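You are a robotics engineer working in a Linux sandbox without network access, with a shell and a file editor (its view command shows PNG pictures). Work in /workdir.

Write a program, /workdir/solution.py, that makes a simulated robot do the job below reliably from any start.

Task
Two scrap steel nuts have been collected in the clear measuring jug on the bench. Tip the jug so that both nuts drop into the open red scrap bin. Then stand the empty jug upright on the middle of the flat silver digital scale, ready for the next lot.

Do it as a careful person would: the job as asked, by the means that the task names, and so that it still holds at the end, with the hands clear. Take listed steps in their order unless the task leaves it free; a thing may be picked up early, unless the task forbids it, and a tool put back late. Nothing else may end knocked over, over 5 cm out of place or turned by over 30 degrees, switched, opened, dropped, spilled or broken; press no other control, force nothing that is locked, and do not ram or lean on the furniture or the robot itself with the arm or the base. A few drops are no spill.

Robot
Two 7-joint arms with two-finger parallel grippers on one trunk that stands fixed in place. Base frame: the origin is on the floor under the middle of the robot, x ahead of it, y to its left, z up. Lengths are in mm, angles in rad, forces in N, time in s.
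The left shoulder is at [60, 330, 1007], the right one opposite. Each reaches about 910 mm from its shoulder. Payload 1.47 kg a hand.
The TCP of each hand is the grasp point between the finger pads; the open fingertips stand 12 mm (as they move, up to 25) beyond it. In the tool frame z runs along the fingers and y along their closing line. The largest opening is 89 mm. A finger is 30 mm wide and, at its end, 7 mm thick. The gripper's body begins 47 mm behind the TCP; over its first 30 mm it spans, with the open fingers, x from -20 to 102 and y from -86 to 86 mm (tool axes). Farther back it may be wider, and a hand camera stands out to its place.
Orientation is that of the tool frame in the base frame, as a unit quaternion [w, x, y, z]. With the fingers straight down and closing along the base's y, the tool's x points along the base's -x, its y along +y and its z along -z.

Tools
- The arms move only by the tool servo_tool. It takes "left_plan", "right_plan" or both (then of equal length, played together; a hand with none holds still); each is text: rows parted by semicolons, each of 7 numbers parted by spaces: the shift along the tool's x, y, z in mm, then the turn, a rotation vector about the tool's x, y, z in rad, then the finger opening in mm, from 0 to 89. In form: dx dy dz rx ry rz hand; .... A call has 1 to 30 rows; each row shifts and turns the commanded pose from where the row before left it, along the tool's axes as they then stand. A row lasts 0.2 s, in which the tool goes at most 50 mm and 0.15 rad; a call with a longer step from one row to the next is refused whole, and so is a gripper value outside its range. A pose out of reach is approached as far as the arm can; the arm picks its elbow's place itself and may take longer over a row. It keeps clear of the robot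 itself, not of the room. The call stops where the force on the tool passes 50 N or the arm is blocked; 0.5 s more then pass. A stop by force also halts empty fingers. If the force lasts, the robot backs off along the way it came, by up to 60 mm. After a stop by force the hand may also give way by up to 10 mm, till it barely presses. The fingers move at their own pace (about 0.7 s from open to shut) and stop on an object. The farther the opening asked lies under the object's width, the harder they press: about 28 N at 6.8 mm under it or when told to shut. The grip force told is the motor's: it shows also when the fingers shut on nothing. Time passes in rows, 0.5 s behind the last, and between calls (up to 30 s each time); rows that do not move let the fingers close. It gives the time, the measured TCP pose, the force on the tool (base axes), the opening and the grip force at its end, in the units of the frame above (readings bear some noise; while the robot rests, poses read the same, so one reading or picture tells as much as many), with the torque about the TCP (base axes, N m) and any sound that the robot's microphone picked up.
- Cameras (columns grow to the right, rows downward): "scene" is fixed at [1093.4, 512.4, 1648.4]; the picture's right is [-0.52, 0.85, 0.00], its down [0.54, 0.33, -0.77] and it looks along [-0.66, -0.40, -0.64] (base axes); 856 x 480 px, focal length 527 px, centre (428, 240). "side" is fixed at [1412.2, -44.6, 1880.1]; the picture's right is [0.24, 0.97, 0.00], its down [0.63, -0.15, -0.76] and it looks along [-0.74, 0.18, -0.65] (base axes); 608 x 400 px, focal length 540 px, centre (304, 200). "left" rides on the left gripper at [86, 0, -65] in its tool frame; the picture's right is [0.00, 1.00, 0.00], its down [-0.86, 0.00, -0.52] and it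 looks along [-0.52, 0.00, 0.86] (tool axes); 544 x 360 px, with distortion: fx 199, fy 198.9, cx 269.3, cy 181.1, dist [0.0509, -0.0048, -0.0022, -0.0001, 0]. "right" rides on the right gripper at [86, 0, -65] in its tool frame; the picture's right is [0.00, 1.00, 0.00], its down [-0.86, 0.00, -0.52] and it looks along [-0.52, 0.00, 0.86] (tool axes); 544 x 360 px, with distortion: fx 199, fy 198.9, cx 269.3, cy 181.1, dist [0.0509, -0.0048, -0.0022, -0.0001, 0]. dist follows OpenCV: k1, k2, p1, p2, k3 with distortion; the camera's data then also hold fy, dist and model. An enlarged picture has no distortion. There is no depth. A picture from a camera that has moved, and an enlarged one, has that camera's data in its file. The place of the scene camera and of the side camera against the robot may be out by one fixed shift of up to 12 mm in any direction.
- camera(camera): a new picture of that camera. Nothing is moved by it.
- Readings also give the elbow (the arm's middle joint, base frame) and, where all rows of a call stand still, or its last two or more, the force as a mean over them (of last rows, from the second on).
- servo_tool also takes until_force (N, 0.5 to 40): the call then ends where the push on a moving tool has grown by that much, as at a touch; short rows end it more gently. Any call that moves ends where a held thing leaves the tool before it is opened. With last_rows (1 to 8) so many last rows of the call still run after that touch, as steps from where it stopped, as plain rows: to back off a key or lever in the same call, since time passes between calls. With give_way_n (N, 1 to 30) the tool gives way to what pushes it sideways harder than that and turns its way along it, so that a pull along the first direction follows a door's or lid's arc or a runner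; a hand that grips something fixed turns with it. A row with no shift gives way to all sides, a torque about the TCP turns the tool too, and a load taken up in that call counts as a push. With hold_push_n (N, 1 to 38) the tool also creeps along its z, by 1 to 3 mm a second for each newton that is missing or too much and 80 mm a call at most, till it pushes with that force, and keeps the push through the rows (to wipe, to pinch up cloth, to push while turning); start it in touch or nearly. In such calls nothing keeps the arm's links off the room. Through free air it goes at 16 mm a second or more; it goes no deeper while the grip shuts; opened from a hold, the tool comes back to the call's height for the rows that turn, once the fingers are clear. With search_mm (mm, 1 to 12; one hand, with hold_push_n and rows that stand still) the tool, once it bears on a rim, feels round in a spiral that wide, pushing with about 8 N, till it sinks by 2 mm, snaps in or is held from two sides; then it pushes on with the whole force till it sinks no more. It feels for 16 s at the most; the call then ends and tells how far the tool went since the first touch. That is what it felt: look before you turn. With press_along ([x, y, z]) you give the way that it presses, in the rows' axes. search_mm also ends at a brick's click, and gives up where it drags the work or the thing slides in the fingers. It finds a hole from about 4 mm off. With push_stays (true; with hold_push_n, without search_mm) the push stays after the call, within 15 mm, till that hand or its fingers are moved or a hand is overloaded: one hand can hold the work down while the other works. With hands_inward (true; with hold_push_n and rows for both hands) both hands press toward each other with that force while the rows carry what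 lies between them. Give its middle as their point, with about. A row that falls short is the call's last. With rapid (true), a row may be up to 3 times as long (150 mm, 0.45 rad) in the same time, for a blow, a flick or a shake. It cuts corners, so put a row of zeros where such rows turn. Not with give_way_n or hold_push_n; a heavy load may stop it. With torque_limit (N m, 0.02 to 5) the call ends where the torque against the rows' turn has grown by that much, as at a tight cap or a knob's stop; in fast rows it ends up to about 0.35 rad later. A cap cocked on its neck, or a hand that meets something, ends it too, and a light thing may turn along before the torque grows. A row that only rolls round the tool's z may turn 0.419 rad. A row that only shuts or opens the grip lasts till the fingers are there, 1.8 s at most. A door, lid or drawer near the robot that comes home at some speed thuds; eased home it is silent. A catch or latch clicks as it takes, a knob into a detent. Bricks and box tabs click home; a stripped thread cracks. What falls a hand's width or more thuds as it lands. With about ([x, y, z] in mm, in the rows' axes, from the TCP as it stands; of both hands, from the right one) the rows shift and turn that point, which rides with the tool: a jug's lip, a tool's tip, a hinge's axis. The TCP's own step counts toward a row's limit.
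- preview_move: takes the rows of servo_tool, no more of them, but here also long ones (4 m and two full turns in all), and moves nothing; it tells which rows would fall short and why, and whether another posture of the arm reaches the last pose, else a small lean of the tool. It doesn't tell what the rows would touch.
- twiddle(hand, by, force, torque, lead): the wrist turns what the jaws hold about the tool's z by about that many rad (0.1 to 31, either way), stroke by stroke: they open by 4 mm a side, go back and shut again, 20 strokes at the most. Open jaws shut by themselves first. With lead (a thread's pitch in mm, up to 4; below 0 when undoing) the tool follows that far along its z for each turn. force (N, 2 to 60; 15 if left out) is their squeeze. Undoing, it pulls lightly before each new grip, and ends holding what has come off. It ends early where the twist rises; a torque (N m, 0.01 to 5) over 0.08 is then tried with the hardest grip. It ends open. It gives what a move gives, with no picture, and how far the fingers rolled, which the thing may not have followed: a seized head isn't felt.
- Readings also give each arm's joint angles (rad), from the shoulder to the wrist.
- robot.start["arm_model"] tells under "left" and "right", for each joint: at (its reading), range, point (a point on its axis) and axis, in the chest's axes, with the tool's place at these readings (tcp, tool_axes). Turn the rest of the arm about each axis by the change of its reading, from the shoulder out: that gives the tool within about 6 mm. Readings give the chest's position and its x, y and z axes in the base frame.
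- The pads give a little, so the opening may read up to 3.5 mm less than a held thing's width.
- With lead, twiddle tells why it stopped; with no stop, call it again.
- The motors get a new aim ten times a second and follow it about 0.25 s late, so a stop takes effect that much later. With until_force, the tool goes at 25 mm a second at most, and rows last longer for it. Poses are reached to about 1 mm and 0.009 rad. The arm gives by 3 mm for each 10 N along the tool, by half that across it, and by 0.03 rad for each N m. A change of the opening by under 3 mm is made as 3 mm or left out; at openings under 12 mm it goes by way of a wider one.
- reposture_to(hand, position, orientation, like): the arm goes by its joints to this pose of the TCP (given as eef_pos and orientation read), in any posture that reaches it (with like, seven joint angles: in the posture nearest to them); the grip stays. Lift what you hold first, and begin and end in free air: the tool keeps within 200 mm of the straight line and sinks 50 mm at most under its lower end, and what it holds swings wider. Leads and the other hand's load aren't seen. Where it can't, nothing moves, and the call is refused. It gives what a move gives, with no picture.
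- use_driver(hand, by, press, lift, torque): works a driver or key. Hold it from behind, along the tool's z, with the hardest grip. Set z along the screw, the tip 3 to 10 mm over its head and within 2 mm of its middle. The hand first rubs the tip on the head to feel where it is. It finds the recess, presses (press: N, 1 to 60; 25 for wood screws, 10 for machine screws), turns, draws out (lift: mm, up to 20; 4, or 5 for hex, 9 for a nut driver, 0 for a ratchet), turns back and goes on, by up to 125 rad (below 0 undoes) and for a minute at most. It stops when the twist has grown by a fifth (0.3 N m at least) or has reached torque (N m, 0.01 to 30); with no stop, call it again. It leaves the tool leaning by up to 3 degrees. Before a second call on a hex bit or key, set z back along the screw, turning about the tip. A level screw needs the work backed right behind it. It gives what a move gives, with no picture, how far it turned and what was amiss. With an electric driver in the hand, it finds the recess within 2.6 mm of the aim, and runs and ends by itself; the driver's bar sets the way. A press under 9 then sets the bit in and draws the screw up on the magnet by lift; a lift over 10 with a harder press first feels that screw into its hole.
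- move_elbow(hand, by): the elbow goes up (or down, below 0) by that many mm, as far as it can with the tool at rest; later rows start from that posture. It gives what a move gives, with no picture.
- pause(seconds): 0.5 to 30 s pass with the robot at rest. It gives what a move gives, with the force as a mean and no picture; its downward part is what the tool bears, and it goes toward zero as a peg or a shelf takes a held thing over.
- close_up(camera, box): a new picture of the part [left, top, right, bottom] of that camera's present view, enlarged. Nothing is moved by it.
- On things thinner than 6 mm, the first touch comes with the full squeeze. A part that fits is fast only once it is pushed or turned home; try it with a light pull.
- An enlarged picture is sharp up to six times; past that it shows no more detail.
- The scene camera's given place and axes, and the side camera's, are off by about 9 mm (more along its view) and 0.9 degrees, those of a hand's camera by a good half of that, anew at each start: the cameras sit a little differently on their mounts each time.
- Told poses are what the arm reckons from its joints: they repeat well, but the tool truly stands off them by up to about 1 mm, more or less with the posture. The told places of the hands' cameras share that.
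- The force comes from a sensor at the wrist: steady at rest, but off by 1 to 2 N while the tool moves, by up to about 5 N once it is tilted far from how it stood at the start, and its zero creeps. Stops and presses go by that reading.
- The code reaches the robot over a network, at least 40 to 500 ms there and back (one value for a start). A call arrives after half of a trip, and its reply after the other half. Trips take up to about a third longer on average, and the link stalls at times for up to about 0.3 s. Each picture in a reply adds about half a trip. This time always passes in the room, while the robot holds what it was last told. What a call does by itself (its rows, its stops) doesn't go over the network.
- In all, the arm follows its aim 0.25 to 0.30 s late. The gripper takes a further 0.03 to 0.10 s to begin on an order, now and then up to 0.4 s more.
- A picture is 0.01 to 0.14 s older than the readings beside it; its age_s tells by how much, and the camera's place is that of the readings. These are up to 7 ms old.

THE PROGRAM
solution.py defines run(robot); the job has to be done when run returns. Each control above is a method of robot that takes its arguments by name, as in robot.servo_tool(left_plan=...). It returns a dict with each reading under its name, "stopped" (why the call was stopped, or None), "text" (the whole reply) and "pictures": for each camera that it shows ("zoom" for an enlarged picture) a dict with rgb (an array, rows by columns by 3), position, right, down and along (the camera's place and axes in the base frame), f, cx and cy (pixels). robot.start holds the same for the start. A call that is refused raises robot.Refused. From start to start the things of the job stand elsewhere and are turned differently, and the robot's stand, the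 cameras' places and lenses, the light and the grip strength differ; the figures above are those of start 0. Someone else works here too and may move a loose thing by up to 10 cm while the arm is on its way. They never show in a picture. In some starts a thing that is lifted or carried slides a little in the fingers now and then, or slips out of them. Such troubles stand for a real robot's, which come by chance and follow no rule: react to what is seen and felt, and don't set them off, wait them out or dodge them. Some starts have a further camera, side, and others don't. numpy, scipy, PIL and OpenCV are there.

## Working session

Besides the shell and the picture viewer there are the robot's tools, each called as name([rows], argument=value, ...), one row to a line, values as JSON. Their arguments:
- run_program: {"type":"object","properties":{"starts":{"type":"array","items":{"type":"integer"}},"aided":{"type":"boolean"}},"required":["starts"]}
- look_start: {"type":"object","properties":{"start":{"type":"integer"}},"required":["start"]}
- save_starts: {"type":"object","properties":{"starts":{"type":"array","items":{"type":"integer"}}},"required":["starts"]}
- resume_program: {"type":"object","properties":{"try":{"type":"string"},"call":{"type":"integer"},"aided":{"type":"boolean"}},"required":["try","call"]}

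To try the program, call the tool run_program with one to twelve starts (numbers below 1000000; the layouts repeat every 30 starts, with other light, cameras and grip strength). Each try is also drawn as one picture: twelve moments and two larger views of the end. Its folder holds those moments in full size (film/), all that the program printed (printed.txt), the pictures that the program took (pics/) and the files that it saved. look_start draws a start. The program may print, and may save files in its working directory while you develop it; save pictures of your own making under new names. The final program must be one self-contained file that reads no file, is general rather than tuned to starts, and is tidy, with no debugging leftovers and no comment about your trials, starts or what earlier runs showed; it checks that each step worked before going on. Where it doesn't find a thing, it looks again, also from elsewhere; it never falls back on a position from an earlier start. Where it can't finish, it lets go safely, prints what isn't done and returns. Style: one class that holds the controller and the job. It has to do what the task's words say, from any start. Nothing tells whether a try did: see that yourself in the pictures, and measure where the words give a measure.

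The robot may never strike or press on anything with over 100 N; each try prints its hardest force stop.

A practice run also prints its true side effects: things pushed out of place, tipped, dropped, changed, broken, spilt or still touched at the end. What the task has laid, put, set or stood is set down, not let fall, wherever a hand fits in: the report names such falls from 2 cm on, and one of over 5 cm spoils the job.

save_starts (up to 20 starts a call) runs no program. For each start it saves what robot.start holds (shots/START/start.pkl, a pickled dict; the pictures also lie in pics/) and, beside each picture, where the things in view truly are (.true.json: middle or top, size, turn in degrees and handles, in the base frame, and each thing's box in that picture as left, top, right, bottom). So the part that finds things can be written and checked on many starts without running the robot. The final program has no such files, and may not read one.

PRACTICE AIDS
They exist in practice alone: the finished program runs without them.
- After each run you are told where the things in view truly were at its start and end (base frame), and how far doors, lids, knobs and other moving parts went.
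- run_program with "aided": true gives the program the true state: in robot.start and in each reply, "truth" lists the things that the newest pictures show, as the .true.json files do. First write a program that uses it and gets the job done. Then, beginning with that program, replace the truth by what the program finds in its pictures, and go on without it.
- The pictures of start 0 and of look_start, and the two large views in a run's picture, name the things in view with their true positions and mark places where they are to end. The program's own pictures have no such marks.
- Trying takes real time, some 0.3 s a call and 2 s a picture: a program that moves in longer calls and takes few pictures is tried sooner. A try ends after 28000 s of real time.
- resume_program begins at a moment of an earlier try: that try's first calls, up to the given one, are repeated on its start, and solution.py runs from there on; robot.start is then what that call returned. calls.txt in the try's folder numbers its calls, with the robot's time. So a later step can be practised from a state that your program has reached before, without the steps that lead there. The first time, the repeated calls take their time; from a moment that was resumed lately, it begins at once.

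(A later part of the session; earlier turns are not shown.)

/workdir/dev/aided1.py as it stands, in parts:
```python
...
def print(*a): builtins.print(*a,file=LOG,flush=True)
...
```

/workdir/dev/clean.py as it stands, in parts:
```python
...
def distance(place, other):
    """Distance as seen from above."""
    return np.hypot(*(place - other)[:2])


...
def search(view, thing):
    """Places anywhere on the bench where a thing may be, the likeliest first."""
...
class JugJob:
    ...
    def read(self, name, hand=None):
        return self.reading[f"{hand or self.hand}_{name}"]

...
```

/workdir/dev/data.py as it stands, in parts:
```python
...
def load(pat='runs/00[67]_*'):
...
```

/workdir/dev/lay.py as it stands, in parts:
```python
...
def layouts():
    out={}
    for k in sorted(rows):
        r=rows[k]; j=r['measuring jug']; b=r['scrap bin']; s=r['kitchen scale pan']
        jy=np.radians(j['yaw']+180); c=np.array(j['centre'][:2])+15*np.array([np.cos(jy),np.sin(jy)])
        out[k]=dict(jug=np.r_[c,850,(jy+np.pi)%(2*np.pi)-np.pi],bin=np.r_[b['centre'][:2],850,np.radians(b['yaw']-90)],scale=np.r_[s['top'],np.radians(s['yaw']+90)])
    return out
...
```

```bash
cd /workdir/dev && sed -n 420,900p clean.py
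```

```text
    def set_fingers(self, opening):
        self.opening = opening
        self.servo([f"0 0 0 0 0 0 {opening}"])

    def lower(self, goal, force):
        """Goes slowly toward the goal until the hand feels that force; tells whether it did."""
        return self.servo(self.rows([goal], 4.5, 0.1), until_force=force) is not None

    def rise(self, z):
        self.move(pose(max(z - self.tool()[2, 3], 0) * UP) @ self.tool())

    def back_away(self):
        """Opens the fingers, draws them out of the handle and rises above the jug."""
        self.held = None
        self.set_fingers(NARROW)
        self.move(self.tool() @ pose([0, 0, -STANDOFF]), step=10)
        self.rise(CLEAR_Z)

    def put_jug_back(self):
        """Stands the jug where it was taken from, going by touch since it may have slid in the fingers."""
        self.rise(CARRY_Z + 130)
        self.move_jug(self.above(self.places["jug"], CARRY_Z + 30))
        if not self.lower_jug(self.places["jug"], -35):
            raise RuntimeError("the jug did not come to stand")
        self.back_away()

    def let_go(self):
        """Gets the hand empty and clear of all things after a failed step; tells whether it is empty."""
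        for _ in range(2):
            try:
                if self.held is not None:
                    self.put_jug_back()
                elif self.tool()[2, 3] < CLEAR_Z - 60:
                    self.back_away()
                break
            except (RuntimeError, self.robot.Refused) as trouble:
                print(f"Trouble while letting go: {trouble}")
        return self.held is None

    def weigh(self):
        """The load on the hand, in N."""
        self.reading = self.robot.pause(seconds=1.0)
        return -self.read("wrist_force")[2]

    # Looking

    def look(self, hand=None, box=None):
        hand = hand or self.hand
        reply = self.robot.close_up(camera=hand, box=box) if box else self.robot.camera(camera=hand)
        shift = self.tool(hand)[:3, :3] @ self.camera_shift[hand]
        return make_view(reply["pictures"]["zoom" if box else hand], shift)

    def look_closer(self, view, thing, guesses, hand=None):
        """Place and score of a thing in an enlarged part of the view, from guesses that lie close together."""
        zoom = self.look(hand, frame_box(view, thing, guesses[0]))
        return best(follow(zoom, thing, guess, 24) for guess in guesses)

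    def note(self, thing, place, score):
        """Keeps a sighting if it is good enough and tells how far the thing is from where it was."""
        if score < LEAST_SCORE[thing]:
            raise RuntimeError(f"the {thing} is not to be seen where it was")
        moved = distance(place, self.places[thing])
        self.places[thing] = place
        return moved

    def follow(self, view, thing):
        return self.note(thing, *follow(view, thing, self.places[thing], 120))

    def level_under(self, place):
        """The height of what a jug at that place stands on."""
        middle = carry(standing(self.places["scale"]), SCALE_MIDDLE)[0]
        on_scale = gap(place[None, :3], np.r_[middle, self.places["scale"][3]], SCALE_HALF)[0] == 0
        return PAN_Z if on_scale else BENCH_Z

    def calibrate(self, place):
        """Takes the height error of a close sighting of the standing jug as the camera's, and keeps the rest."""
        level = self.level_under(place)
        shift = self.camera_shift[self.hand] + (level - place[2]) * self.tool()[2, :3]
        if np.linalg.norm(shift) > 20:
            raise RuntimeError("the jug does not seem to stand on the bench or the scale")
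        self.camera_shift[self.hand] = shift
        self.places["jug"] = np.array([place[0], place[1], level, place[3]])

    def overlook_jug(self):
        """Measures the standing jug from above and returns the view from there."""
        facing = np.r_[self.places["jug"][:3], self.heading(self.places["jug"])]
        self.move(standing(facing) @ tool_pose([-145, 0, 310], 0.0, np.radians(45)), step=42)
        view = self.look()
        place, score = self.look_closer(view, "jug", [follow(view, "jug", self.places["jug"], 140)[0]])
        sight_line = place[:3] + JUG_HEIGHT * UP - view.origin
        place[:3] += sight_line * (self.level_under(place) - place[2]) / sight_line[2]
        self.note("jug", place, score)
        return view

    # The steps

    def survey(self):
        """Finds the three things, from one lookout after another, and chooses the hand for the job."""
        self.places = {}
        for lookout in LOOKOUTS:
            for hand in sorted(SIDES, key=lambda hand: SIDES[hand] * self.tool(hand)[1, 3]):
                try:
                    self.go_to_station(hand, lookout)
                except self.robot.Refused:
                    continue
                self.search_with(hand)
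            if len(self.places) == len(SHAPES):
                break
        else:
            raise RuntimeError("could not find the " + " or the ".join(SHAPES.keys() - self.places.keys()))
        self.hand, self.side = min(((hand, side) for hand in SIDES for side in (1, -1)), key=self.awkwardness)
        self.go_to_station(next(hand for hand in SIDES if hand != self.hand), REST)

    def search_with(self, hand):
        """Looks for the things not yet found, and takes a closer look at the likeliest places of each."""
        view = self.look(hand)
        for thing in [thing for thing in SHAPES if thing not in self.places]:
            guesses = search(view, thing)
            for guess in guesses[:3]:
                alike = [other for other in guesses if distance(other, guess) < 50]
                place, score = self.look_closer(view, thing, alike, hand)
                if score > SURE_SCORE[thing]:
                    self.places[thing] = place
                    break

    def grip(self, side, skew=0.0):
        """The pose in which the fingers lie round the handle."""
        handle = standing(self.places["jug"]) @ pose(HANDLE_POINT, turn(LEFT, HANDLE_LEAN))
        return handle @ tool_pose(0.0, -side * (np.pi / 2 - skew), 0.0)

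    def crowding(self, tool):
        """A cost that grows as a level hand in that pose comes close to the bin."""
        hand_line = carry(tool, np.outer(np.linspace(-350, -50, 11), UP))
        return 0.03 * max(HAND_ROOM - gap(hand_line, self.places["bin"], BIN_HALF).min(), 0)

    def awkwardness(self, choice):
        """The cost of taking the jug with a hand from a side: the wrist's bend, the reach and the bin in the way."""
        hand, side = choice
        grip = self.grip(side, SKEW)
        bend = wrap(bearing(grip[:3, 2]) - self.heading(grip[:3, 3], hand))
        return abs(bend) + 0.005 * distance(grip[:3, 3], SHOULDER * [1, SIDES[hand], 1]) + self.crowding(grip)

    def approach_handle(self):
        """Brings the fingers before the handle, looking on the way; tells whether the jug was where expected."""
        for height in (110, 0):
            expected = self.places["jug"]
            self.move(pose(height * UP) @ self.grip(self.side, SKEW) @ pose([0, 0, -STANDOFF]))
            place, score = follow(self.look(), "jug", expected, 120)
            if score < LEAST_SCORE["jug"] or distance(place, expected) > 20:
                self.rise(CLEAR_Z)
                return False
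        self.calibrate(place)
        return True

    def take_jug(self):
        self.opening, self.on_scale = WIDE, False
        for _ in range(3):
            self.overlook_jug()
            if self.approach_handle():
                break
        else:
            raise RuntimeError("the jug did not stay where it was seen")
        self.move(*(self.grip(self.side, SKEW) @ pose([0, 0, -back]) for back in (48, 8)), step=12)
        self.set_fingers(NARROW)
        self.move(self.grip(self.side), swing=0.06)
        self.set_fingers(0)
        place, score = fit(self.look(), JUG, self.places["jug"], (1.5, 1.5, 0.5, 0), rounds=2, span=8)
        if not HANDLE_WIDTHS[0] < self.read("width") < HANDLE_WIDTHS[1] or score < LEAST_HELD_SCORE:
            raise RuntimeError("the fingers did not shut on the handle")
        self.calibrate(place)
        self.held = np.linalg.inv(self.tool()) @ standing(self.places["jug"])
        self.move_jug(self.above(self.places["jug"], CARRY_Z), step=14)
        self.follow(self.look(), "bin")

    @staticmethod
    def above(place, z):
        return standing(np.array([place[0], place[1], z, place[3]]))

    def tipped(self, angle):
        """Pose of the jug tipped by the angle, its spout over the bin and all of it above the walls."""
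        bin_place = self.places["bin"]
        swivel, tip = turn(UP, self.heading(bin_place) + self.side * np.radians(65)), turn(LEFT, angle)
        position = carry(standing(bin_place), -15 * AHEAD)[0] - swivel @ (25 * AHEAD + tip @ SPOUT)
        position[2] = np.interp(angle, [0, np.pi / 2], [CARRY_Z, POUR_Z]) - (JUG_HULL @ tip[2]).min()
        return pose(position, swivel @ tip)

    def tip(self, start, end, swing=0.1):
        angles = np.linspace(start, end, int(abs(end - start) / 0.19) + 2)
        self.move_jug(*map(self.tipped, angles), swing=swing)

    def empty_jug(self):
        """Tips the jug over the bin, and once more and further if it has not got lighter."""
        full = self.weigh()
        while self.tips_left:
            self.tip(0.0, np.pi / 2)
            self.tip(np.pi / 2, self.tips_left[0], swing=0.04)
            self.tip(self.tips_left.pop(0), 0.0)
            if full - self.weigh() > NUTS * NUT_WEIGHT / 2:
                break
        self.emptied = True

    def place_on_scale(self):
        """The jug's place on the middle of the scale, turned so that the hand is at ease and clear of the bin."""
        scale = self.places["scale"]
        easiest = self.heading(scale) + self.side * np.radians(72)

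        def cost(yaw):
            return abs(yaw - easiest) + self.crowding(standing(np.r_[scale[:3], yaw]) @ np.linalg.inv(self.held))

        return np.r_[scale[:3], min(easiest + np.linspace(-0.9, 0.9, 37), key=cost)]

    def stand_jug_on_scale(self):
        """Measures the scale from just above its pan, then sets the jug down."""
        for _ in range(3):
            place = self.place_on_scale()
            self.move_jug(self.above(place, CARRY_Z))
            if self.lower_jug(place, 30):
                raise RuntimeError("the jug touched something above the scale")
            scale, score = follow(self.look(), "scale", self.places["scale"], 120)
            if score > LEAST_SCORE["scale"] and distance(scale, place) < 15:
                self.places["scale"] = scale
                self.set_down(self.place_on_scale())
                return
            self.move_jug(self.above(place, CARRY_Z))
        raise RuntimeError("the scale did not stay where it was seen")

    def lower_jug(self, place, height):
        """Lowers the jug to a height above a place; tells whether it touched on the way."""
        return self.lower(self.above(place, place[2] + height) @ np.linalg.inv(self.held), 4)

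    def set_down(self, place):
        """Lowers the jug until the hand feels it stand, and lets go of it."""
        self.move_jug(self.above(place, place[2] + 25))
        if not self.lower_jug(place, -12) or (self.tool() @ self.held)[2, 3] > place[2] + 15:
            raise RuntimeError("the jug did not come to stand on the scale")
        self.look()
        self.places["jug"] = place
        self.back_away()

    def check_jug_on_scale(self):
        self.follow(self.overlook_jug(), "scale")
        off = distance(self.places["jug"], self.places["scale"])
        if off > CENTRED:
            raise RuntimeError(f"the jug stands {off:.0f} mm off the middle of the scale")
        self.on_scale = True

    def check_nuts_in_bin(self):
        """Counts the nuts from straight above the bin; if one is missing, the jug is to be tipped further."""
        facing = np.r_[self.places["bin"][:3], self.heading(self.places["bin"])]
        self.move(standing(facing) @ tool_pose([-30, 0, 420], 0.0, np.radians(65)) @ pose(-CAMERA), step=42)
        view = self.look()
        self.follow(view, "bin")
        self.nuts_in_bin = count_nuts(view, self.places["bin"]) >= NUTS
        if not self.nuts_in_bin and self.tips_left:
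            self.emptied = False
            raise RuntimeError("the nuts are not both in the bin")


def run(robot):
    JugJob(robot).run()
```

```bash
cd /workdir/dev && cat tail.py ed.py l.sh arm.py lay.py rep.py; ls
```

```text
# ---- development wrapper ----
import pickle as _pk, time as _tm, sys as _sys
_LOG = open('log.txt', 'w'); _SAVED = []
def _log(*a): print(*a, file=_LOG, flush=True)
def _r(x, n=1): return np.round(np.asarray(x, float), n).tolist()
def _who():
    f = _sys._getframe(2); names = []
    while f and f.f_code.co_name != 'run':
        if not f.f_code.co_name.startswith(('_', '<')): names.append(f.f_code.co_name)
        f = f.f_back
    return '/'.join(names[::-1])
class _Spy:
    def __init__(s, robot): s.robot = robot; s.start = robot.start; s.Refused = robot.Refused; s.job = None; s.n = 0
    def __getattr__(s, name):
        def _call(**kw):
            who = _who(); s.n += 1
            try: r = getattr(s.robot, name)(**kw)
            except s.Refused as e: _log(s.n, 'REFUSED', who, name, e); raise
            if r['pictures']:
                j = s.job
                _SAVED.append(dict(r, who=who, n=s.n, hand=kw['camera'], tool=j.tool(kw['camera']), held=j.held, places={k: v.copy() for k, v in j.places.items()}, shift=j.camera_shift[kw['camera']].copy()))
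                _log(s.n, 'PIC', who, kw)
                for x in r.get('truth') or []:
                    if x['name'] == 'measuring jug' and j.held is not None:
                        m = j.tool() @ j.held; c = carry(m, np.array([[-15, 0, 72.0]]))[0]
                        _log('     = truth minus belief (jug axes)', _r((np.array(x['centre']) - c) @ m[:3, :3]), 'yaw %.0f' % np.degrees(wrap(np.radians(x['yaw'] + 180) - bearing(m[:3, 0]))), 'tilt', x['tilt'])
            else:
                h = kw.get('hand', s.job.hand)
                _log(s.n, who, 't', r['clock'], (r['stopped'] or '')[:60], r[h + '_eef_pos'], 'F', r[h + '_wrist_force'], 'T', r[h + '_torque'], 'w', r[h + '_width'], r[h + '_grip_force'], 'q', _r(r[h + '_joint angles'], 2), r.get('heard') or '')
            return r
        return _call
def _wrap(name, show):
    f = globals()[name]
    def _g(*a, **k):
        r = f(*a, **k); _log('     =', name, show(a, r)); return r
    globals()[name] = _g
_wrap('follow', lambda a, r: '%s %s %.0f sc %.2f' % (a[1], _r(r[0][:3]), np.degrees(wrap(r[0][3])), r[1]))
_wrap('count_nuts', lambda a, r: r)
_fit0 = fit
def fit(*a, **k):
    r = _fit0(*a, **k)
    if _sys._getframe(1).f_code.co_name == 'take_jug': _log('     = fit grip %s from %s sc %.2f' % (_r(r[0][:3]), _r(a[2][:3]), r[1]))
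    return r
def run(robot):
    spy = _Spy(robot); spy.job = job = JugJob(spy)
    try: job.run()
    finally:
        _log('END', {k: _r(v, 2) for k, v in job.places.items()}, 'shift', _r(job.camera_shift[job.hand]))
        _pk.dump(_SAVED, open('saved.pkl', 'wb'))
s=open('/workdir/dev/clean.py').read()
def rep(a,b):
    global s
    assert s.count(a)==1,(s.count(a),a); s=s.replace(a,b)
def between(a,b,new):
    global s
    assert s.count(a)==1,(s.count(a),a); i=s.index(a); j=s.index(b,i); s=s[:i]+new+s[j:]
def done():
    open('/workdir/dev/clean.py','w').write(s); open('/workdir/solution.py','w').write(s+open('/workdir/dev/tail.py').read())
    compile(s,'x','exec')
#!/usr/bin/env python3
import sys,glob,re
run=sorted(glob.glob('/workdir/runs/*_start'+sys.argv[1]))[-1]; a,b=int(sys.argv[2]),int(sys.argv[3]); n=0
for l in open(run+'/log.txt'):
    m=re.match(r'(\d+) ',l)
    if m: n=int(m[1])
    if not a<=n<=b or ' PIC ' in l: continue
    m=re.match(r'(\d+) (\S+) t (\S+) (.*?)\[(.*?)\] F \[(.*?)\] T \[(.*?)\] w (\S+) \S+ q \[(.*?)\] (.*)',l)
    if not m: print(' ',l.strip().replace(', ',',').replace('.0,',',').replace('minus belief (jug axes) ','')); continue
    who=[w for w in m[2].split('/') if w not in('move','servo','move_jug')][-1]; f=lambda s,p: ' '.join(p%float(x) for x in s.split(','))
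    print(m[1],who[:9],m[3],m[4][:48].replace('stopped in row','STOP').replace('(left hand): ',''),f(m[5],'%.0f'),'F',f(m[6],'%.1f') if 'F' in sys.argv else m[6].split(',')[-1].strip(),*(['T',f(m[7],'%.2f')] if 'F' in sys.argv else []),'w',m[8],'q',f(m[9],'%.1f'),m[10])
import sys,pickle; sys.path.insert(0,'/workdir/dev')
from clean import *
from scipy.optimize import least_squares
S=pickle.load(open('/workdir/shots/0/start.pkl','rb'))
def fk(hand,q):
    m=S['arm_model'][hand]; T=pose(np.array([0,0,1007.1])); pts=[]
    for a,at,p,ax in zip(q,m['at'],m['point'],m['axis']):
        p=np.array(p); ax=np.array(ax)/np.linalg.norm(ax); pts.append(carry(T,p)[0]); T=T@pose(p,turn(ax,a-at))@pose(-p)
    R=np.array(m['tool_axes']); return T@pose(np.array(m['tcp']),R.T if TR else R),np.array(pts)
TR=True
def ik(hand,G,q0,w=0.3):
    lim=np.array(S['arm_model'][hand]['range'])
    def f(q):
        T,p=fk(hand,q); E=np.linalg.inv(G)@T
        return np.r_[E[:3,3],300*Rotation.from_matrix(E[:3,:3]).as_rotvec(),3*q[2]]
    r=least_squares(f,np.clip(q0,lim[:,0]+.01,lim[:,1]-.01),bounds=lim.T); return r.x,np.linalg.norm(r.fun[:6])
if __name__=='__main__':
    from lay import layouts
    LAY=layouts()
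    class R: start=S
    for k,hand in((15,'left'),(5,'left'),(17,'left'),(28,'left'),(16,'left'),(6,'right')):
        j=JugJob(R); j.hand=hand; j.places=dict(LAY[k]); G=j.grip(1); j.held=np.linalg.inv(G)@standing(j.places['jug']); H=np.linalg.inv(j.held)
        st=[('top',pose(110*UP)@j.grip(1,SKEW)@pose([0,0,-75])),('grip',G),('t0',j.tipped(0.)@H),('t60',j.tipped(1.)@H),('t135',j.tipped(2.35)@H),('t60',j.tipped(1.)@H),('set',standing(j.place_on_scale())@H)]
        q=np.array([-.5,.3,0,1.3,1.7,1.9,-1.7]); print(k)
        for n,g in st:
            q,e=ik(hand,g,q); p=fk(hand,q)[1]
            if n!='t60': print('  ',n,q.round(1),'err %.0f'%e,'elbow',p[3].round(),'wrist',p[4].round())
import json,glob,numpy as np
rows={}
for f in sorted(glob.glob('/workdir/shots/*/pics/*.true.json'))+sorted(glob.glob('/workdir/shots/*/*.true.json')):
    s=int(f.split('/')[3]); T=json.load(open(f)); T=T if isinstance(T,list) else T.get('things',T)
    for t in T: rows.setdefault(s%30,{}).setdefault(t['name'],t)
def layouts():
    out={}
    for k in sorted(rows):
        r=rows[k]; j=r['measuring jug']; b=r['scrap bin']; s=r['kitchen scale pan']
        jy=np.radians(j['yaw']+180); c=np.array(j['centre'][:2])+15*np.array([np.cos(jy),np.sin(jy)])
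        out[k]=dict(jug=np.r_[c,850,(jy+np.pi)%(2*np.pi)-np.pi],bin=np.r_[b['centre'][:2],850,np.radians(b['yaw']-90)],scale=np.r_[s['top'],np.radians(s['yaw']+90)])
    return out
if __name__=='__main__':
    for k,L in layouts().items(): print(k,' | '.join('%d %d %d'%(v[0],v[1],np.degrees(v[3])) for v in L.values()),end=' ;; ' if k%2==0 else '\n')
# compact report of a batch: rep.py 010
import sys,glob,re
for run in sorted(glob.glob('/workdir/runs/%s_*'%sys.argv[1])):
    L=open(run+'/log.txt').read().split('\n'); out=[]; who=''
    for l in L:
        m=re.match(r'\d+ PIC (\w+)',l)
        if m and m[1]!=who: who=m[1]; out.append('| '+who[:5])
        m=re.match(r'\s+= (\w+) (\w+).* sc (\S+)',l)
        if m and m[1]!='search': out.append(('h' if m[1]=='fit_held_jug' else m[2][0])+'%d'%(100*float(m[3])))
        if 'count_nuts' in l: out.append('N'+l.split()[-1])
        if 'REFUSED' in l: out.append('REFUSED')
    print(run.split('start')[-1],' '.join(out))
aided1.py
arm.py
bins.pkl
clean.py
clean_pinch.py
common.py
data.py
e1.py
e10.py
e11.py
e12.py
e13.py
e2.py
e3.py
e4.py
e5.py
e6.py
e7.py
e8.py
e9.py
ed.py
g1.py
g2.py
g3.py
g4.py
g5.py
kin.py
l.sh
lay.py
m1.png
m2.png
m3.png
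mont.py
ov.py
q.py
rep.py
show.py
summ.py
t1.py
t2.py
t_hook.py
tail.py
tile.py
trouble.py
v.png
vis.py
```

```bash
cd /workdir/dev && python3 lay.py; python3 arm.py; ls ../runs | tail -12; cat e13.py; ./l.sh 118 0 200
```

```text
0 650 411 0 | 735 187 -181 | 658 1 0 ;; 1 700 353 0 | 683 157 3 | 708 -57 0
2 650 205 0 | 724 43 -179 | 658 -205 0 ;; 3 650 421 0 | 680 265 -179 | 658 11 0
4 650 407 0 | 700 197 -180 | 658 -3 0 ;; 5 650 173 0 | 722 -13 -16 | 658 -237 0
6 497 139 45 | 704 99 -139 | 793 -145 45 ;; 7 650 456 0 | 663 246 -185 | 658 46 0
8 650 378 0 | 695 181 -160 | 658 -32 0 ;; 9 650 288 0 | 636 90 -18 | 658 -122 0
10 650 435 0 | 722 237 -188 | 658 25 0 ;; 11 650 293 0 | 672 115 -13 | 658 -117 0
12 650 193 0 | 674 -4 -193 | 658 -217 0 ;; 13 650 349 0 | 605 149 1 | 658 -61 0
14 700 254 0 | 711 68 14 | 708 -156 0 ;; 15 700 452 0 | 750 242 -180 | 708 42 0
16 700 239 0 | 812 50 -203 | 708 -171 0 ;; 17 742 200 0 | 685 7 -202 | 750 -210 0
18 650 338 0 | 753 155 -179 | 658 -72 0 ;; 19 700 323 0 | 725 86 0 | 708 -87 0
20 650 199 0 | 700 -11 -180 | 658 -211 0 ;; 21 700 422 0 | 722 254 -191 | 708 12 0
22 650 357 0 | 694 188 -7 | 658 -53 0 ;; 23 650 405 0 | 759 205 -190 | 658 -5 0
24 739 250 0 | 675 76 14 | 747 -160 0 ;; 25 650 292 0 | 627 110 -13 | 658 -118 0
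26 650 199 0 | 721 -26 6 | 658 -211 0 ;; 27 650 394 0 | 721 209 1 | 658 -16 0
28 650 453 0 | 615 260 -2 | 658 43 0 ;; 29 650 334 0 | 768 133 18 | 658 -76 0
15
   top [-0.8  0.8 -0.   1.3  1.3  2.1 -2.2] err 0 elbow [ 226.  502. 1184.] wrist [ 461.  747. 1092.]
   grip [-0.6  1.   0.   1.1  1.2  2.1 -2.3] err 0 elbow [ 283.  499. 1110.] wrist [547. 699. 994.]
   t0 [ 0.3  0.1  0.   2.   2.7  0.6 -2.9] err 0 elbow [ 129.  305. 1296.] wrist [ 442.  193. 1184.]
   t135 [-0.1  0.4 -0.   1.6  2.1  0.8  0.1] err 0 elbow [ 211.  342. 1263.] wrist [ 554.  370. 1192.]
   set [ 0.5  0.4 -0.   2.   2.8  0.9 -3. ] err 0 elbow [ 206.  254. 1255.] wrist [ 452.  126. 1039.]
5
   top [-0.4  0.1 -0.   2.2  1.5  1.7 -2.4] err 0 elbow [ 143.  362. 1291.] wrist [ 421.  471. 1106.]
   grip [-0.2  0.5  0.   2.   1.4  1.7 -2.6] err 0 elbow [ 248.  367. 1234.] wrist [ 512.  420. 1008.]
   t0 [ 0.7  0.1  0.   2.   2.7  0.6 -2.8] err 0 elbow [ 131.  271. 1290.] wrist [ 387.   56. 1183.]
   t135 [0.3 0.4 0.  1.5 2.1 0.7 0.1] err 0 elbow [ 221.  282. 1253.] wrist [ 553.  183. 1191.]
   set [ 0.8  0.7 -0.   1.5  2.7  0.7 -2.9] err 0 elbow [ 222.  157. 1187.] wrist [ 438.  -76. 1037.]
17
   top [-0.4  0.4 -0.   1.8  1.5  1.7 -2.3] err 0 elbow [ 213.  387. 1256.] wrist [ 509.  496. 1101.]
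   grip [-0.2  0.8  0.   1.5  1.4  1.7 -2.4] err 0 elbow [ 298.  382. 1178.] wrist [ 594.  447. 1000.]
   t0 [ 0.7  0.1  0.   2.   2.7  0.6 -2.8] err 0 elbow [ 122.  279. 1294.] wrist [ 379.   66. 1183.]
   t135 [ 0.3  0.4 -0.   1.6  2.1  0.7  0.1] err 0 elbow [ 213.  287. 1259.] wrist [ 544.  194. 1191.]
   set [ 1.1  1.8 -2.   0.4  3.1 -0.  -1. ] err 2 elbow [244.  99. 969.] wrist [ 459. -175.  923.]
28
   top [-0.9  0.6 -0.   1.5  1.2  2.1 -2.3] err 0 elbow [ 200.  495. 1212.] wrist [ 415.  749. 1098.]
   grip [-0.7  0.9  0.   1.3  1.1  2.1 -2.4] err 0 elbow [ 260.  497. 1152.] wrist [ 504.  700. 1001.]
   t0 [ 0.5 -0.5  0.   2.6  2.9  0.5 -3. ] err 0 elbow [ -18.  368. 1292.] wrist [ 284.  221. 1187.]
   t135 [-0.2 -0.2 -0.   2.3  2.1  0.9  0. ] err 0 elbow [  62.  330. 1305.] wrist [ 391.  391. 1196.]
   set [ 0.8  0.3 -0.3  2.2  3.1  0.9 -3.1] err 9 elbow [ 166.  235. 1269.] wrist [ 402.  108. 1042.]
16
   top [-0.5  0.3 -0.   1.9  1.4  1.7 -2.3] err 0 elbow [ 191.  396. 1266.] wrist [ 468.  536. 1103.]
   grip [-0.3  0.7  0.   1.7  1.3  1.8 -2.5] err 0 elbow [ 277.  398. 1199.] wrist [ 556.  486. 1003.]
   t0 [ 0.6  0.4  0.   1.6  2.6  0.5 -2.7] err 0 elbow [ 201.  243. 1254.] wrist [ 494.   64. 1180.]
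   t135 [0.2 0.8 0.  1.  1.9 0.6 0.3] err 0 elbow [ 299.  281. 1178.] wrist [ 643.  210. 1175.]
   set [ 0.7  0.7 -0.   1.5  2.7  0.7 -2.9] err 0 elbow [ 236.  176. 1191.] wrist [ 473.  -32. 1038.]
6
   top [ 1.6  1.3 -0.8  0.7  2.3 -1.7 -1.3] err 0 elbow [  91.  -38. 1054.] wrist [ 190.  299. 1036.]
   grip [ 1.4  1.6 -1.4  0.5  3.  -1.7 -1.4] err 29 elbow [149. -47. 979.] wrist [290. 272. 939.]
   t0 [ 0.6  1.3 -0.1 -0.1  2.2 -0.7 -2.1] err 82 elbow [ 309. -167. 1026.] wrist [ 553.   18. 1197.]
   t135 [ 0.8  0.6 -0.   1.2 -2.   0.7 -0.2] err 0 elbow [ 219. -180. 1209.] wrist [ 473.   61. 1182.]
   set [ 0.2  0.5  0.   1.8 -2.8  0.8  3. ] err 0 elbow [ 251. -294. 1232.] wrist [ 539. -239. 1039.]
016_start127
016_start128
017_start117
017_start118
018_start117
018_start123
019_start105
019_start117
019_start118
019_start125
019_start126
019_start128
import sys,pickle,glob; sys.path.insert(0,'/workdir/dev')
import clean; from clean import *
from lay import layouts
LAY=layouts()
for pat in sys.argv[1:]:
  for run in sorted(glob.glob('/workdir/runs/%s_*'%pat)):
    s=int(run.split('start')[-1]); true=LAY[s%30]['jug']; L=pickle.load(open(run+'/saved.pkl','rb')); out=[]
    for r in L:
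        if r['who']=='take_jug/look': break
        if not ('approach' in r['who'] or 'look_closer' in r['who'] and 'overlook' in r['who']): continue
        v=make_view(list(r['pictures'].values())[0],np.zeros(3)); p,sc=follow(v,'jug',true,24)
        out.append('%5.1f %5.1f %5.1f'%tuple((p-true)[:3]@r['tool'][:3,:3]))
    print(s,' | '.join(out[:3]))
1 go_to_sta 4.0   400 -200 1251 F 0.1 w 88.7 q 0.5 -0.9 0.1 2.3 -0.5 0.9 0.7 
  = follow jug [755.5,-51.8,828.0] 125 sc 0.40
  = follow jug [762,-47.5,822.0] 127 sc 0.40
  = follow jug [716.8,-78.5,862.0] -142 sc 0.39
  = follow jug [759,-49.2,823.0] 126 sc 0.39
  = follow jug [763,-50,821.5] 127 sc 0.37
  = follow jug [745.8,-55,835.5] 130 sc 0.37
  = follow jug [759.2,-49,825.0] 128 sc 0.38
  = follow jug [756.5,-50,826.0] 130 sc 0.38
  = follow jug [755,-51.8,828.0] 125 sc 0.39
  = follow bin [617,259.8,850.0] -1 sc 0.27
  = follow bin [617.1,259.8,850.0] 179 sc 0.27
  = follow bin [613.2,269.4,850.0] -125 sc 0.07
  = follow scale [661,42.5,868.0] 0 sc 0.85
  = follow scale [624.5,42,868.0] -180 sc 0.71
  = follow scale [661,42,868.0] -0 sc 0.83
  = follow scale [625,41.5,868.0] -180 sc 0.69
8 go_to_sta 16.3   401 200 1250 F 0.9 w 88.7 q 0.5 -0.9 0.1 2.3 -0.5 0.9 0.7 
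  = follow jug [649.2,455.8,856.0] -2 sc 0.88
11 go_to_sta 19.8   300 -420 1330 F 0.1 w 88.7 q 0.2 -1.0 -0.2 2.0 -0.3 1.5 0.2 
12 overlook_ 22.1   508 426 1165 F 0.7 w 33.5 q 0.4 -0.7 -0.5 2.3 -0.6 0.7 0.4 
  = follow jug [649.2,454.2,858.5] 2 sc 0.62
  = follow jug [649.5,453.5,857.0] 1 sc 0.87
15 approach_ 27.8   539 525 1056 F 0.0 w 33.5 q 1.4 -1.7 -1.4 1.6 -0.2 1.4 -1.4 
  = follow jug [649.3,455.6,855.0] 1 sc 0.66
17 approach_ 30.0   540 526 946 F -0.1 w 33.5 q 1.4 -1.7 -1.6 1.6 -0.2 1.4 -1.6 
  = follow jug [651.8,452.1,855.5] 4 sc 0.62
19 take_jug 32.8   557 454 947 F -0.1 w 33.5 q 1.4 -1.7 -1.6 1.9 -0.1 1.1 -1.6 
20 set_finge 33.8   557 454 947 F 0.0 w 18.9 q 1.4 -1.7 -1.6 1.9 -0.1 1.1 -1.6 
21 take_jug 35.5   559 446 947 F -0.6 w 18.9 q 1.6 -1.7 -1.6 1.6 -0.1 1.5 -1.7 
22 set_finge 36.5   559 446 947 F -0.4 w 9.6 q 1.6 -1.7 -1.6 1.6 -0.1 1.5 -1.7 
  = fit grip [659.3,449.9,847.8] from [651.8,452.1,850.0] sc 0.47
24 take_jug 40.0   559 446 1111 F -2.8 w 9.6 q 1.6 -1.5 -1.4 1.5 0.0 1.5 -1.4 
  = truth [-2.9,-0.4,-2.9] yaw -3 tilt 5
  = follow bin [615,256.8,850.0] 2 sc 0.14
26 weigh 42.7   559 446 1111 F -2.5 w 9.6 q 1.6 -1.5 -1.4 1.5 0.0 1.5 -1.4 
27 tip 49.3   558 197 1167 F -2.1 w 9.6 q 2.1 -1.6 -0.9 2.5 0.8 -1.0 -0.5 
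28 tip 53.2   608 274 1168 F -1.0 w 9.3 q 2.0 -1.7 -0.8 2.3 1.1 -0.9 -0.4 thud
29 tip 58.9   493 93 1111 F -1.4 w 9.6 q 2.1 -1.0 -1.3 2.7 0.3 -1.2 -1.1 
30 weigh 60.5   493 93 1111 F -0.8 w 9.6 q 2.1 -1.0 -1.2 2.7 0.3 -1.2 -1.1 
31 stand_jug 62.5   602 -38 1112 F -1.1 w 9.6 q 2.7 -0.9 -1.7 2.1 0.3 -1.0 -1.2 
32 lower 68.6   601 -38 993 F -1.0 w 9.6 q 2.8 -1.2 -1.9 2.2 -0.1 -1.2 -1.1 
  = truth [-4.5,3.3,2.1] yaw -2 tilt 4
  = follow scale [651,45.5,868.0] 0 sc 0.15
34 stand_jug 71.0   602 -38 1112 F -1.3 w 9.6 q 2.7 -0.9 -1.7 2.1 0.3 -1.0 -1.2 
35 stand_jug 71.9   601 -38 1112 F -1.2 w 9.6 q 2.7 -0.9 -1.7 2.1 0.3 -1.0 -1.2 
36 lower 77.8   602 -38 994 F -1.2 w 9.6 q 2.8 -1.2 -1.9 2.2 -0.0 -1.2 -1.1 
  = truth [-4.6,3.4,2.9] yaw -2 tilt 5
  = follow scale [651,45.5,868.0] 1 sc 0.15
38 stand_jug 80.2   602 -38 1112 F -1.3 w 9.6 q 2.7 -0.9 -1.7 2.1 0.3 -1.0 -1.2 
39 stand_jug 81.1   602 -38 1112 F -1.1 w 9.6 q 2.7 -0.9 -1.7 2.1 0.3 -1.0 -1.2 
40 lower 87.2   602 -38 992 F -1.0 w 9.6 q 2.8 -1.2 -1.9 2.2 -0.0 -1.2 -1.1 
  = truth [-3.9,3.1,2.1] yaw -2 tilt 4
  = follow scale [651,46.5,868.0] 1 sc 0.15
42 stand_jug 89.5   601 -38 1112 F -1.2 w 9.6 q 2.7 -1.0 -1.6 2.1 0.3 -1.0 -1.2 
43 rise 90.6   601 -38 1146 F -1.2 w 9.6 q 2.7 -0.9 -1.6 2.1 0.4 -1.0 -1.2 
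44 put_jug_b 94.6   559 446 1138 F -2.0 w 9.6 q 1.7 -1.5 -1.3 1.5 0.0 1.5 -1.4 
45 lower 101.2   559 446 1007 F -1.8 w 9.6 q 1.6 -1.7 -1.5 1.6 -0.1 1.5 -1.5 
46 lower 104.9 STOP 15 the force on the  559 446 950 F -0.4 w 9.3 q 1.6 -1.7 -1.6 1.6 -0.2 1.5 -1.6 
47 set_finge 106.0   559 446 950 F 0.0 w 18.9 q 1.6 -1.7 -1.6 1.6 -0.2 1.5 -1.6 
48 back_away 108.2   554 520 950 F -0.4 w 18.3 q 1.7 -1.7 -1.5 1.2 -0.1 1.7 -1.6 
49 rise 109.9   555 521 1099 F -0.7 w 18.3 q 1.7 -1.5 -1.4 1.2 -0.0 1.7 -1.4 
50 go_to_sta 111.3   400 -200 1250 F 0.3 w 88.7 q 0.5 -0.9 0.1 2.3 -0.5 0.9 0.7 
  = follow jug [755.5,-49.5,828.0] 130 sc 0.41
  = follow jug [757.5,-48.8,826.0] 130 sc 0.41
  = follow jug [716.5,-67.8,862.0] -112 sc 0.37
  = follow jug [754.5,-51.5,829.5] 128 sc 0.42
  = follow jug [755.8,-49.5,827.5] 130 sc 0.42
  = follow jug [714.5,-79,865.0] 132 sc 0.37
  = follow jug [756.5,-51.2,827.5] 128 sc 0.40
  = follow jug [751.8,-50.2,829.0] 132 sc 0.39
  = follow jug [713.8,-80.2,864.5] 55 sc 0.39
  = follow bin [617.6,260.8,850.0] -1 sc 0.26
  = follow bin [617.5,260.8,850.0] 179 sc 0.25
  = follow scale [661,43,868.0] 0 sc 0.83
  = follow scale [624.5,42.5,868.0] -180 sc 0.71
  = follow scale [661,43,868.0] -0 sc 0.83
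  = follow scale [636.5,42,868.0] -180 sc 0.43
57 go_to_sta 122.9   400 200 1250 F 0.9 w 18.3 q 0.5 -0.9 0.0 2.3 -0.5 0.9 0.7 
  = follow jug [656.2,454.8,853.0] 0 sc 0.92
60 go_to_sta 126.6   300 -420 1330 F 0.0 w 88.7 q 0.2 -1.0 -0.2 2.0 -0.3 1.5 0.2 
61 overlook_ 128.6   514 425 1162 F 0.2 w 33.5 q 0.4 -0.7 -0.5 2.3 -0.6 0.7 0.4 
  = follow jug [656,452.8,856.0] 3 sc 0.64
  = follow jug [656.2,452.2,854.0] 2 sc 0.91
64 approach_ 134.2   542 521 1056 F 0.2 w 33.5 q 1.4 -1.7 -1.4 1.6 -0.2 1.4 -1.4 
  = follow jug [658.7,454.9,851.5] 3 sc 0.66
66 approach_ 136.5   544 520 947 F 0.1 w 33.5 q 1.4 -1.8 -1.6 1.6 -0.2 1.4 -1.6 
  = follow jug [658.4,455.1,851.5] 1 sc 0.69
68 take_jug 139.2   563 462 946 F -0.1 w 33.5 q 1.4 -1.8 -1.6 1.8 -0.2 1.2 -1.6 
69 set_finge 140.2   563 462 946 F 0.0 w 18.9 q 1.4 -1.8 -1.6 1.8 -0.2 1.2 -1.6 
70 take_jug 141.9   565 454 947 F -0.1 w 18.3 q 1.7 -1.7 -1.6 1.4 -0.1 1.6 -1.6 
71 set_finge 142.9   565 454 947 F -0.2 w 9.6 q 1.7 -1.7 -1.6 1.4 -0.1 1.6 -1.6 
  = fit grip [659.9,453.6,849.5] from [658.4,455.1,850.0] sc 0.46
73 take_jug 146.6   565 454 1112 F -2.0 w 9.6 q 1.7 -1.5 -1.4 1.4 -0.0 1.6 -1.4 
  = truth [2.4,-2.8,0.4] yaw 1 tilt 0
  = follow bin [614.6,260.8,850.0] 1 sc 0.16
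75 stand_jug 151.8   607 -33 1113 F -0.8 w 9.6 q 2.7 -1.0 -1.6 2.1 0.3 -1.1 -1.2 
76 lower 157.8   604 -33 994 F -1.1 w 9.6 q 2.8 -1.3 -1.8 2.2 -0.1 -1.2 -1.2 
  = truth [1.9,-3.1,0.4] yaw 2 tilt 3
  = follow scale [650,47,868.0] 1 sc 0.17
78 stand_jug 160.2   605 -33 1112 F -0.8 w 9.6 q 2.7 -1.0 -1.6 2.1 0.3 -1.1 -1.3 
79 stand_jug 161.1   605 -34 1112 F -1.1 w 9.6 q 2.7 -1.1 -1.6 2.1 0.2 -1.1 -1.3 
80 lower 167.1   606 -34 996 F -1.6 w 9.6 q 2.8 -1.3 -1.8 2.2 -0.0 -1.2 -1.2 
  = truth [1.4,-3.9,-0.0] yaw 4 tilt 3
  = follow scale [650,46,868.0] 1 sc 0.17
82 set_down 168.8   595 -30 990 F -1.0 w 9.6 q 2.8 -1.3 -1.8 2.2 -0.1 -1.2 -1.2 
83 lower 171.0 STOP 8 the force on the t 594 -31 968 F -1.1 w 9.6 q 2.8 -1.3 -1.9 2.2 -0.1 -1.2 -1.2 
  = truth [1.5,-4.3,0.2] yaw 3 tilt 4
85 set_finge 172.3   594 -31 968 F 0.4 w 18.9 q 2.8 -1.3 -1.9 2.2 -0.1 -1.2 -1.2 
86 back_away 174.5   532 13 968 F 0.7 w 18.9 q 2.7 -1.3 -1.9 2.5 -0.1 -1.4 -1.2 
87 rise 176.2   533 13 1100 F 0.3 w 18.9 q 2.5 -1.0 -1.5 2.5 0.3 -1.2 -1.2 
88 overlook_ 178.8   520 108 1178 F 0.4 w 18.9 q 2.4 -0.7 -1.2 1.6 2.0 -1.2 -2.4 
  = follow jug [656,44.5,868.5] 49 sc 0.56
  = follow jug [651.5,46,873.5] 51 sc 0.67
  = follow scale [655,45,868.0] 1 sc 0.72
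91 check_nut 182.8   534 271 1175 F 0.2 w 18.9 q 2.5 -0.7 -1.4 1.2 2.1 -1.6 -2.6 
  = follow bin [613.6,260.8,850.0] -2 sc 0.25
  = count_nuts 2
  END {'bin': [613.62,260.75,850,6.24],'scale': [655,45,868,0.01],'jug': [654,44.83,868,0.88]} shift [-4.2,0.3,-0.1]
```

```bash
cd /workdir/dev && python3 e13.py 017 018 019 && cat > e14.py <<'E'
import sys,pickle,glob; sys.path.insert(0,'/workdir/dev')
from clean import *
for pat in sys.argv[1:]:
  for run in sorted(glob.glob('/workdir/runs/%s_*'%pat)):
    L=pickle.load(open(run+'/saved.pkl','rb')); out=[]
    for r in L:
        if r['held'] is None: continue
        for x in r.get('truth') or []:
            if x['name']=='measuring jug':
                T=r['tool']; out.append('%s t%d'%(((np.array(x['centre'])-T[:3,3])@T[:3,:3]).round(0),x['tilt']))
    print(run.split('start')[-1],' | '.join(out[:3]))
E
python3 e14.py 017 018 019
```

```text
Traceback (most recent call last):
  File "/workdir/dev/e13.py", line 7, in <module>
    s=int(run.split('start')[-1]); true=LAY[s%30]['jug']; L=pickle.load(open(run+'/saved.pkl','rb')); out=[]
                                                                        ~~~~^^^^^^^^^^^^^^^^^^^^^^^
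FileNotFoundError: [Errno 2] No such file or directory: '/workdir/runs/017_start117/saved.pkl'
python3.13: can't open file '/workdir/dev/e14.py': [Errno 2] No such file or directory
```

```bash
cd /workdir/dev && python3 e13.py 018 019; cat > e14.py <<'E'
import sys,pickle,glob; sys.path.insert(0,'/workdir/dev')
from clean import *
for pat in sys.argv[1:]:
  for run in sorted(glob.glob('/workdir/runs/%s_*'%pat)):
    L=pickle.load(open(run+'/saved.pkl','rb')); out=[]
    for r in L:
        if r['held'] is None: continue
        for x in r.get('truth') or []:
            if x['name']=='measuring jug':
                T=r['tool']; out.append('%s t%d'%(((np.array(x['centre'])-T[:3,3])@T[:3,:3]).round(0),x['tilt']))
    print(run.split('start')[-1],' | '.join(out[:3]))
E
python3 e14.py 018 019
```

```text
117  -0.5   6.2   2.4 |  -1.5   5.2   4.5 |  -1.5   3.5   6.8
123   2.5   5.3   5.3 |   1.5   2.6   6.8 |   1.5   1.9   7.0
105   0.0  -0.2   0.0 |  -0.5  -1.0  -0.8 |  -0.5  -0.6  -1.4
117  -0.7   5.9   2.8 |  -2.9   4.1   5.4 |  -1.4   3.9   6.2
118   4.7  -0.6  -5.2 |   5.0  -0.3  -2.8 |   5.4  -2.0   1.6
125  -1.0   5.4  13.9 |  -0.0   5.4  15.4 |  -1.7   3.4  18.2
126  -6.3   2.9  -2.0 |  -5.5   0.8   0.5 |  -6.2   2.9  -1.3
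128  -2.6   6.2   2.3 |  -3.8   5.8   4.4 |  -3.1   8.6   0.6
117 
123 
105 [-27. -79.   2.] t1 | [-28. -78.  -0.] t0 | [-28. -78.  -0.] t1
117 [-28. -79.   1.] t0 | [-31. -79.   3.] t5 | [-31. -79.   3.] t5
118 [-31. -81.   3.] t5 | [-26. -79.  -1.] t4 | [-25. -79.  -1.] t5
125 [-28. -80.  -1.] t1 | [-29. -80.  -1.] t1 | [-30. -80.  -3.] t6
126 
128 [-29. -80.   1.] t0 | [-30. -80.   4.] t2 | [-30. -80.   5.] t5
```

```bash
cd /workdir/dev && cat trouble.py | head -30; ls ../runs/019_start125; cat ../runs/019_start125/printed.txt; cat summ.py | head -30; ls ../runs | wc -l
```

```text
import pickle,sys,glob,re,numpy as np
sys.path.insert(0,'/workdir/dev')
from kin import *
for run in sys.argv[1:]:
    L=pickle.load(open(run+'/saved.pkl','rb')); hand=list(L[0]['pictures'])[0]; out=[]; prev={}
    for r in L:
        T={t['name']:t for t in r.get('truth',[])}
        for n in ('scrap bin','kitchen scale pan','measuring jug'):
            if n in T:
                c=np.array(T[n].get('centre',T[n].get('top')))
                if n in prev and np.linalg.norm(c-prev[n])>4 and (n!='measuring jug' or r['tag'] in('survey','survey_other','above','above_zoom','pre','at')): out.append(f"MOVED {n} at {r['tag']} by {c-prev[n]} yaw {T[n]['yaw']}")
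                prev[n]=c
        if 'measuring jug' in T and r['tag'] in('at','lift1','lift2','overbin','poured','scale_far','scale_hover'):
            t=T['measuring jug']; P=r['pictures'][hand]; d=np.array(t['centre'])-P['position']
            out.append(f"{r['tag'][-5:]}:{np.hypot(*d[:2]):.0f},{d[2]:.0f},t{t['tilt']}")
    log=open(run+'/log.txt').read()
    print(run[-7:],re.search(r'grip.*? w (\S+ \S+)',log).group(1),' '.join(out),re.findall(r'\] (thud.*)',log)); 
    for l in log.split('\n'):
        if l.startswith(('move','grip')) and (' None [' not in l[:20] and 'as was asked' not in l): print('     ',l[:l.find(' [')][:200],l[l.rfind(']')+1:].strip())
calls.txt
film
film.png
log.txt
pics
printed.txt
saved.pkl
solution.py
Trouble: the arm could not reach its goal
Trouble: the bin is not to be seen where it was
Trouble: the arm could not reach its goal
Trouble while letting go: the arm could not reach its goal
Trouble: the arm could not reach its goal
Trouble while letting go: the arm could not reach its goal
Trouble while letting go: the arm could not reach its goal
Not done: the nuts were not both seen in the bin.
Not done: the jug is not centred on the scale.
import pickle, json, glob, sys, os, numpy as np
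def truth(s):
    T={}
    for f in sorted(glob.glob(f'/workdir/shots/{s}/pics/*.true.json')):
        for t in json.load(open(f))['things']:
            n=t['name']
            if 'nut' in n: n+=str(t['centre'])
            T.setdefault(n,t)
    return T
if __name__=='__main__':
  for s in sorted(int(x) for x in os.listdir('/workdir/shots')):
    d=pickle.load(open(f'/workdir/shots/{s}/start.pkl','rb'))
    T=truth(s)
    print(s, list(d['pictures']), d['left_eef_pos'], d['right_eef_pos'], d['chest position'])
    for n,t in T.items():
        print('    ',n[:14], t.get('centre',t.get('top')), t.get('size'), t.get('yaw'), t.get('handles'), t.get('foot_top_z'))
70
```

```bash
cd /workdir/dev && cat > e15.py <<'E'
import sys,pickle,glob,re; sys.path.insert(0,'/workdir/dev')
from clean import *
from lay import layouts
LAY=layouts()
for run in sorted(glob.glob('/workdir/runs/*')):
    s=int(run.split('start')[-1])
    try: log=open(run+'/log.txt').read()
    except: continue
    m=re.search(r"END (\{.*\})",log)
    out=[]
    if m:
        try: P=eval(m[1])
        except: P={}
        for k in('bin','scale'):
            if k in P and distance(np.array(P[k][:3]),LAY[s%30][k][:3])>20: out.append((k,np.round(np.array(P[k][:2])-LAY[s%30][k][:2])))
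    first=None
    for l in log.split('\n'):
        if re.match(r'\d+ take_jug/move/',l): break
        m=re.search(r'follow jug \[(.*?)\] \S+ sc (\S+)',l)
        if m and float(m[2])>.55:
            p=np.array(eval(m[1]))
            if distance(p,LAY[s%30]['jug'][:3])>25: out.append(('jug',np.round(p[:2]-LAY[s%30]['jug'][:2]))); break
    if out: print(run[-12:],out)
E
python3 e15.py
```

```text
008_start100 [('jug', array([  14., -410.]))]
/008_start96 [('jug', array([ 295., -285.]))]
010_start102 [('jug', array([  18., -410.]))]
010_start103 [('jug', array([  15., -404.]))]
010_start104 [('jug', array([  14., -408.]))]
010_start105 [('jug', array([  14., -409.]))]
010_start106 [('jug', array([   8., -416.]))]
010_start107 [('jug', array([   0., -407.]))]
010_start108 [('jug', array([   8., -417.]))]
010_start109 [('jug', array([  15., -410.]))]
010_start110 [('jug', array([  12., -417.]))]
014_start111 [('jug', array([  12., -415.]))]
014_start112 [('jug', array([-98.,   6.]))]
014_start113 [('jug', array([   6., -412.]))]
014_start114 [('jug', array([   8., -412.]))]
014_start115 [('jug', array([  16., -413.]))]
014_start126 [('jug', array([ 287., -283.]))]
016_start116 [('jug', array([   0., -411.]))]
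016_start118 [('jug', array([-88.,   2.]))]
016_start119 [('jug', array([   8., -409.]))]
016_start120 [('jug', array([   9., -411.]))]
016_start121 [('jug', array([  13., -412.]))]
016_start122 [('jug', array([   5., -414.]))]
016_start124 [('jug', array([ -21., -401.]))]
016_start125 [('jug', array([  11., -419.]))]
016_start127 [('jug', array([   6., -404.]))]
018_start117 [('scale', array([-37.,  -6.]))]
019_start125 [('bin', array([-15., -31.]))]
```

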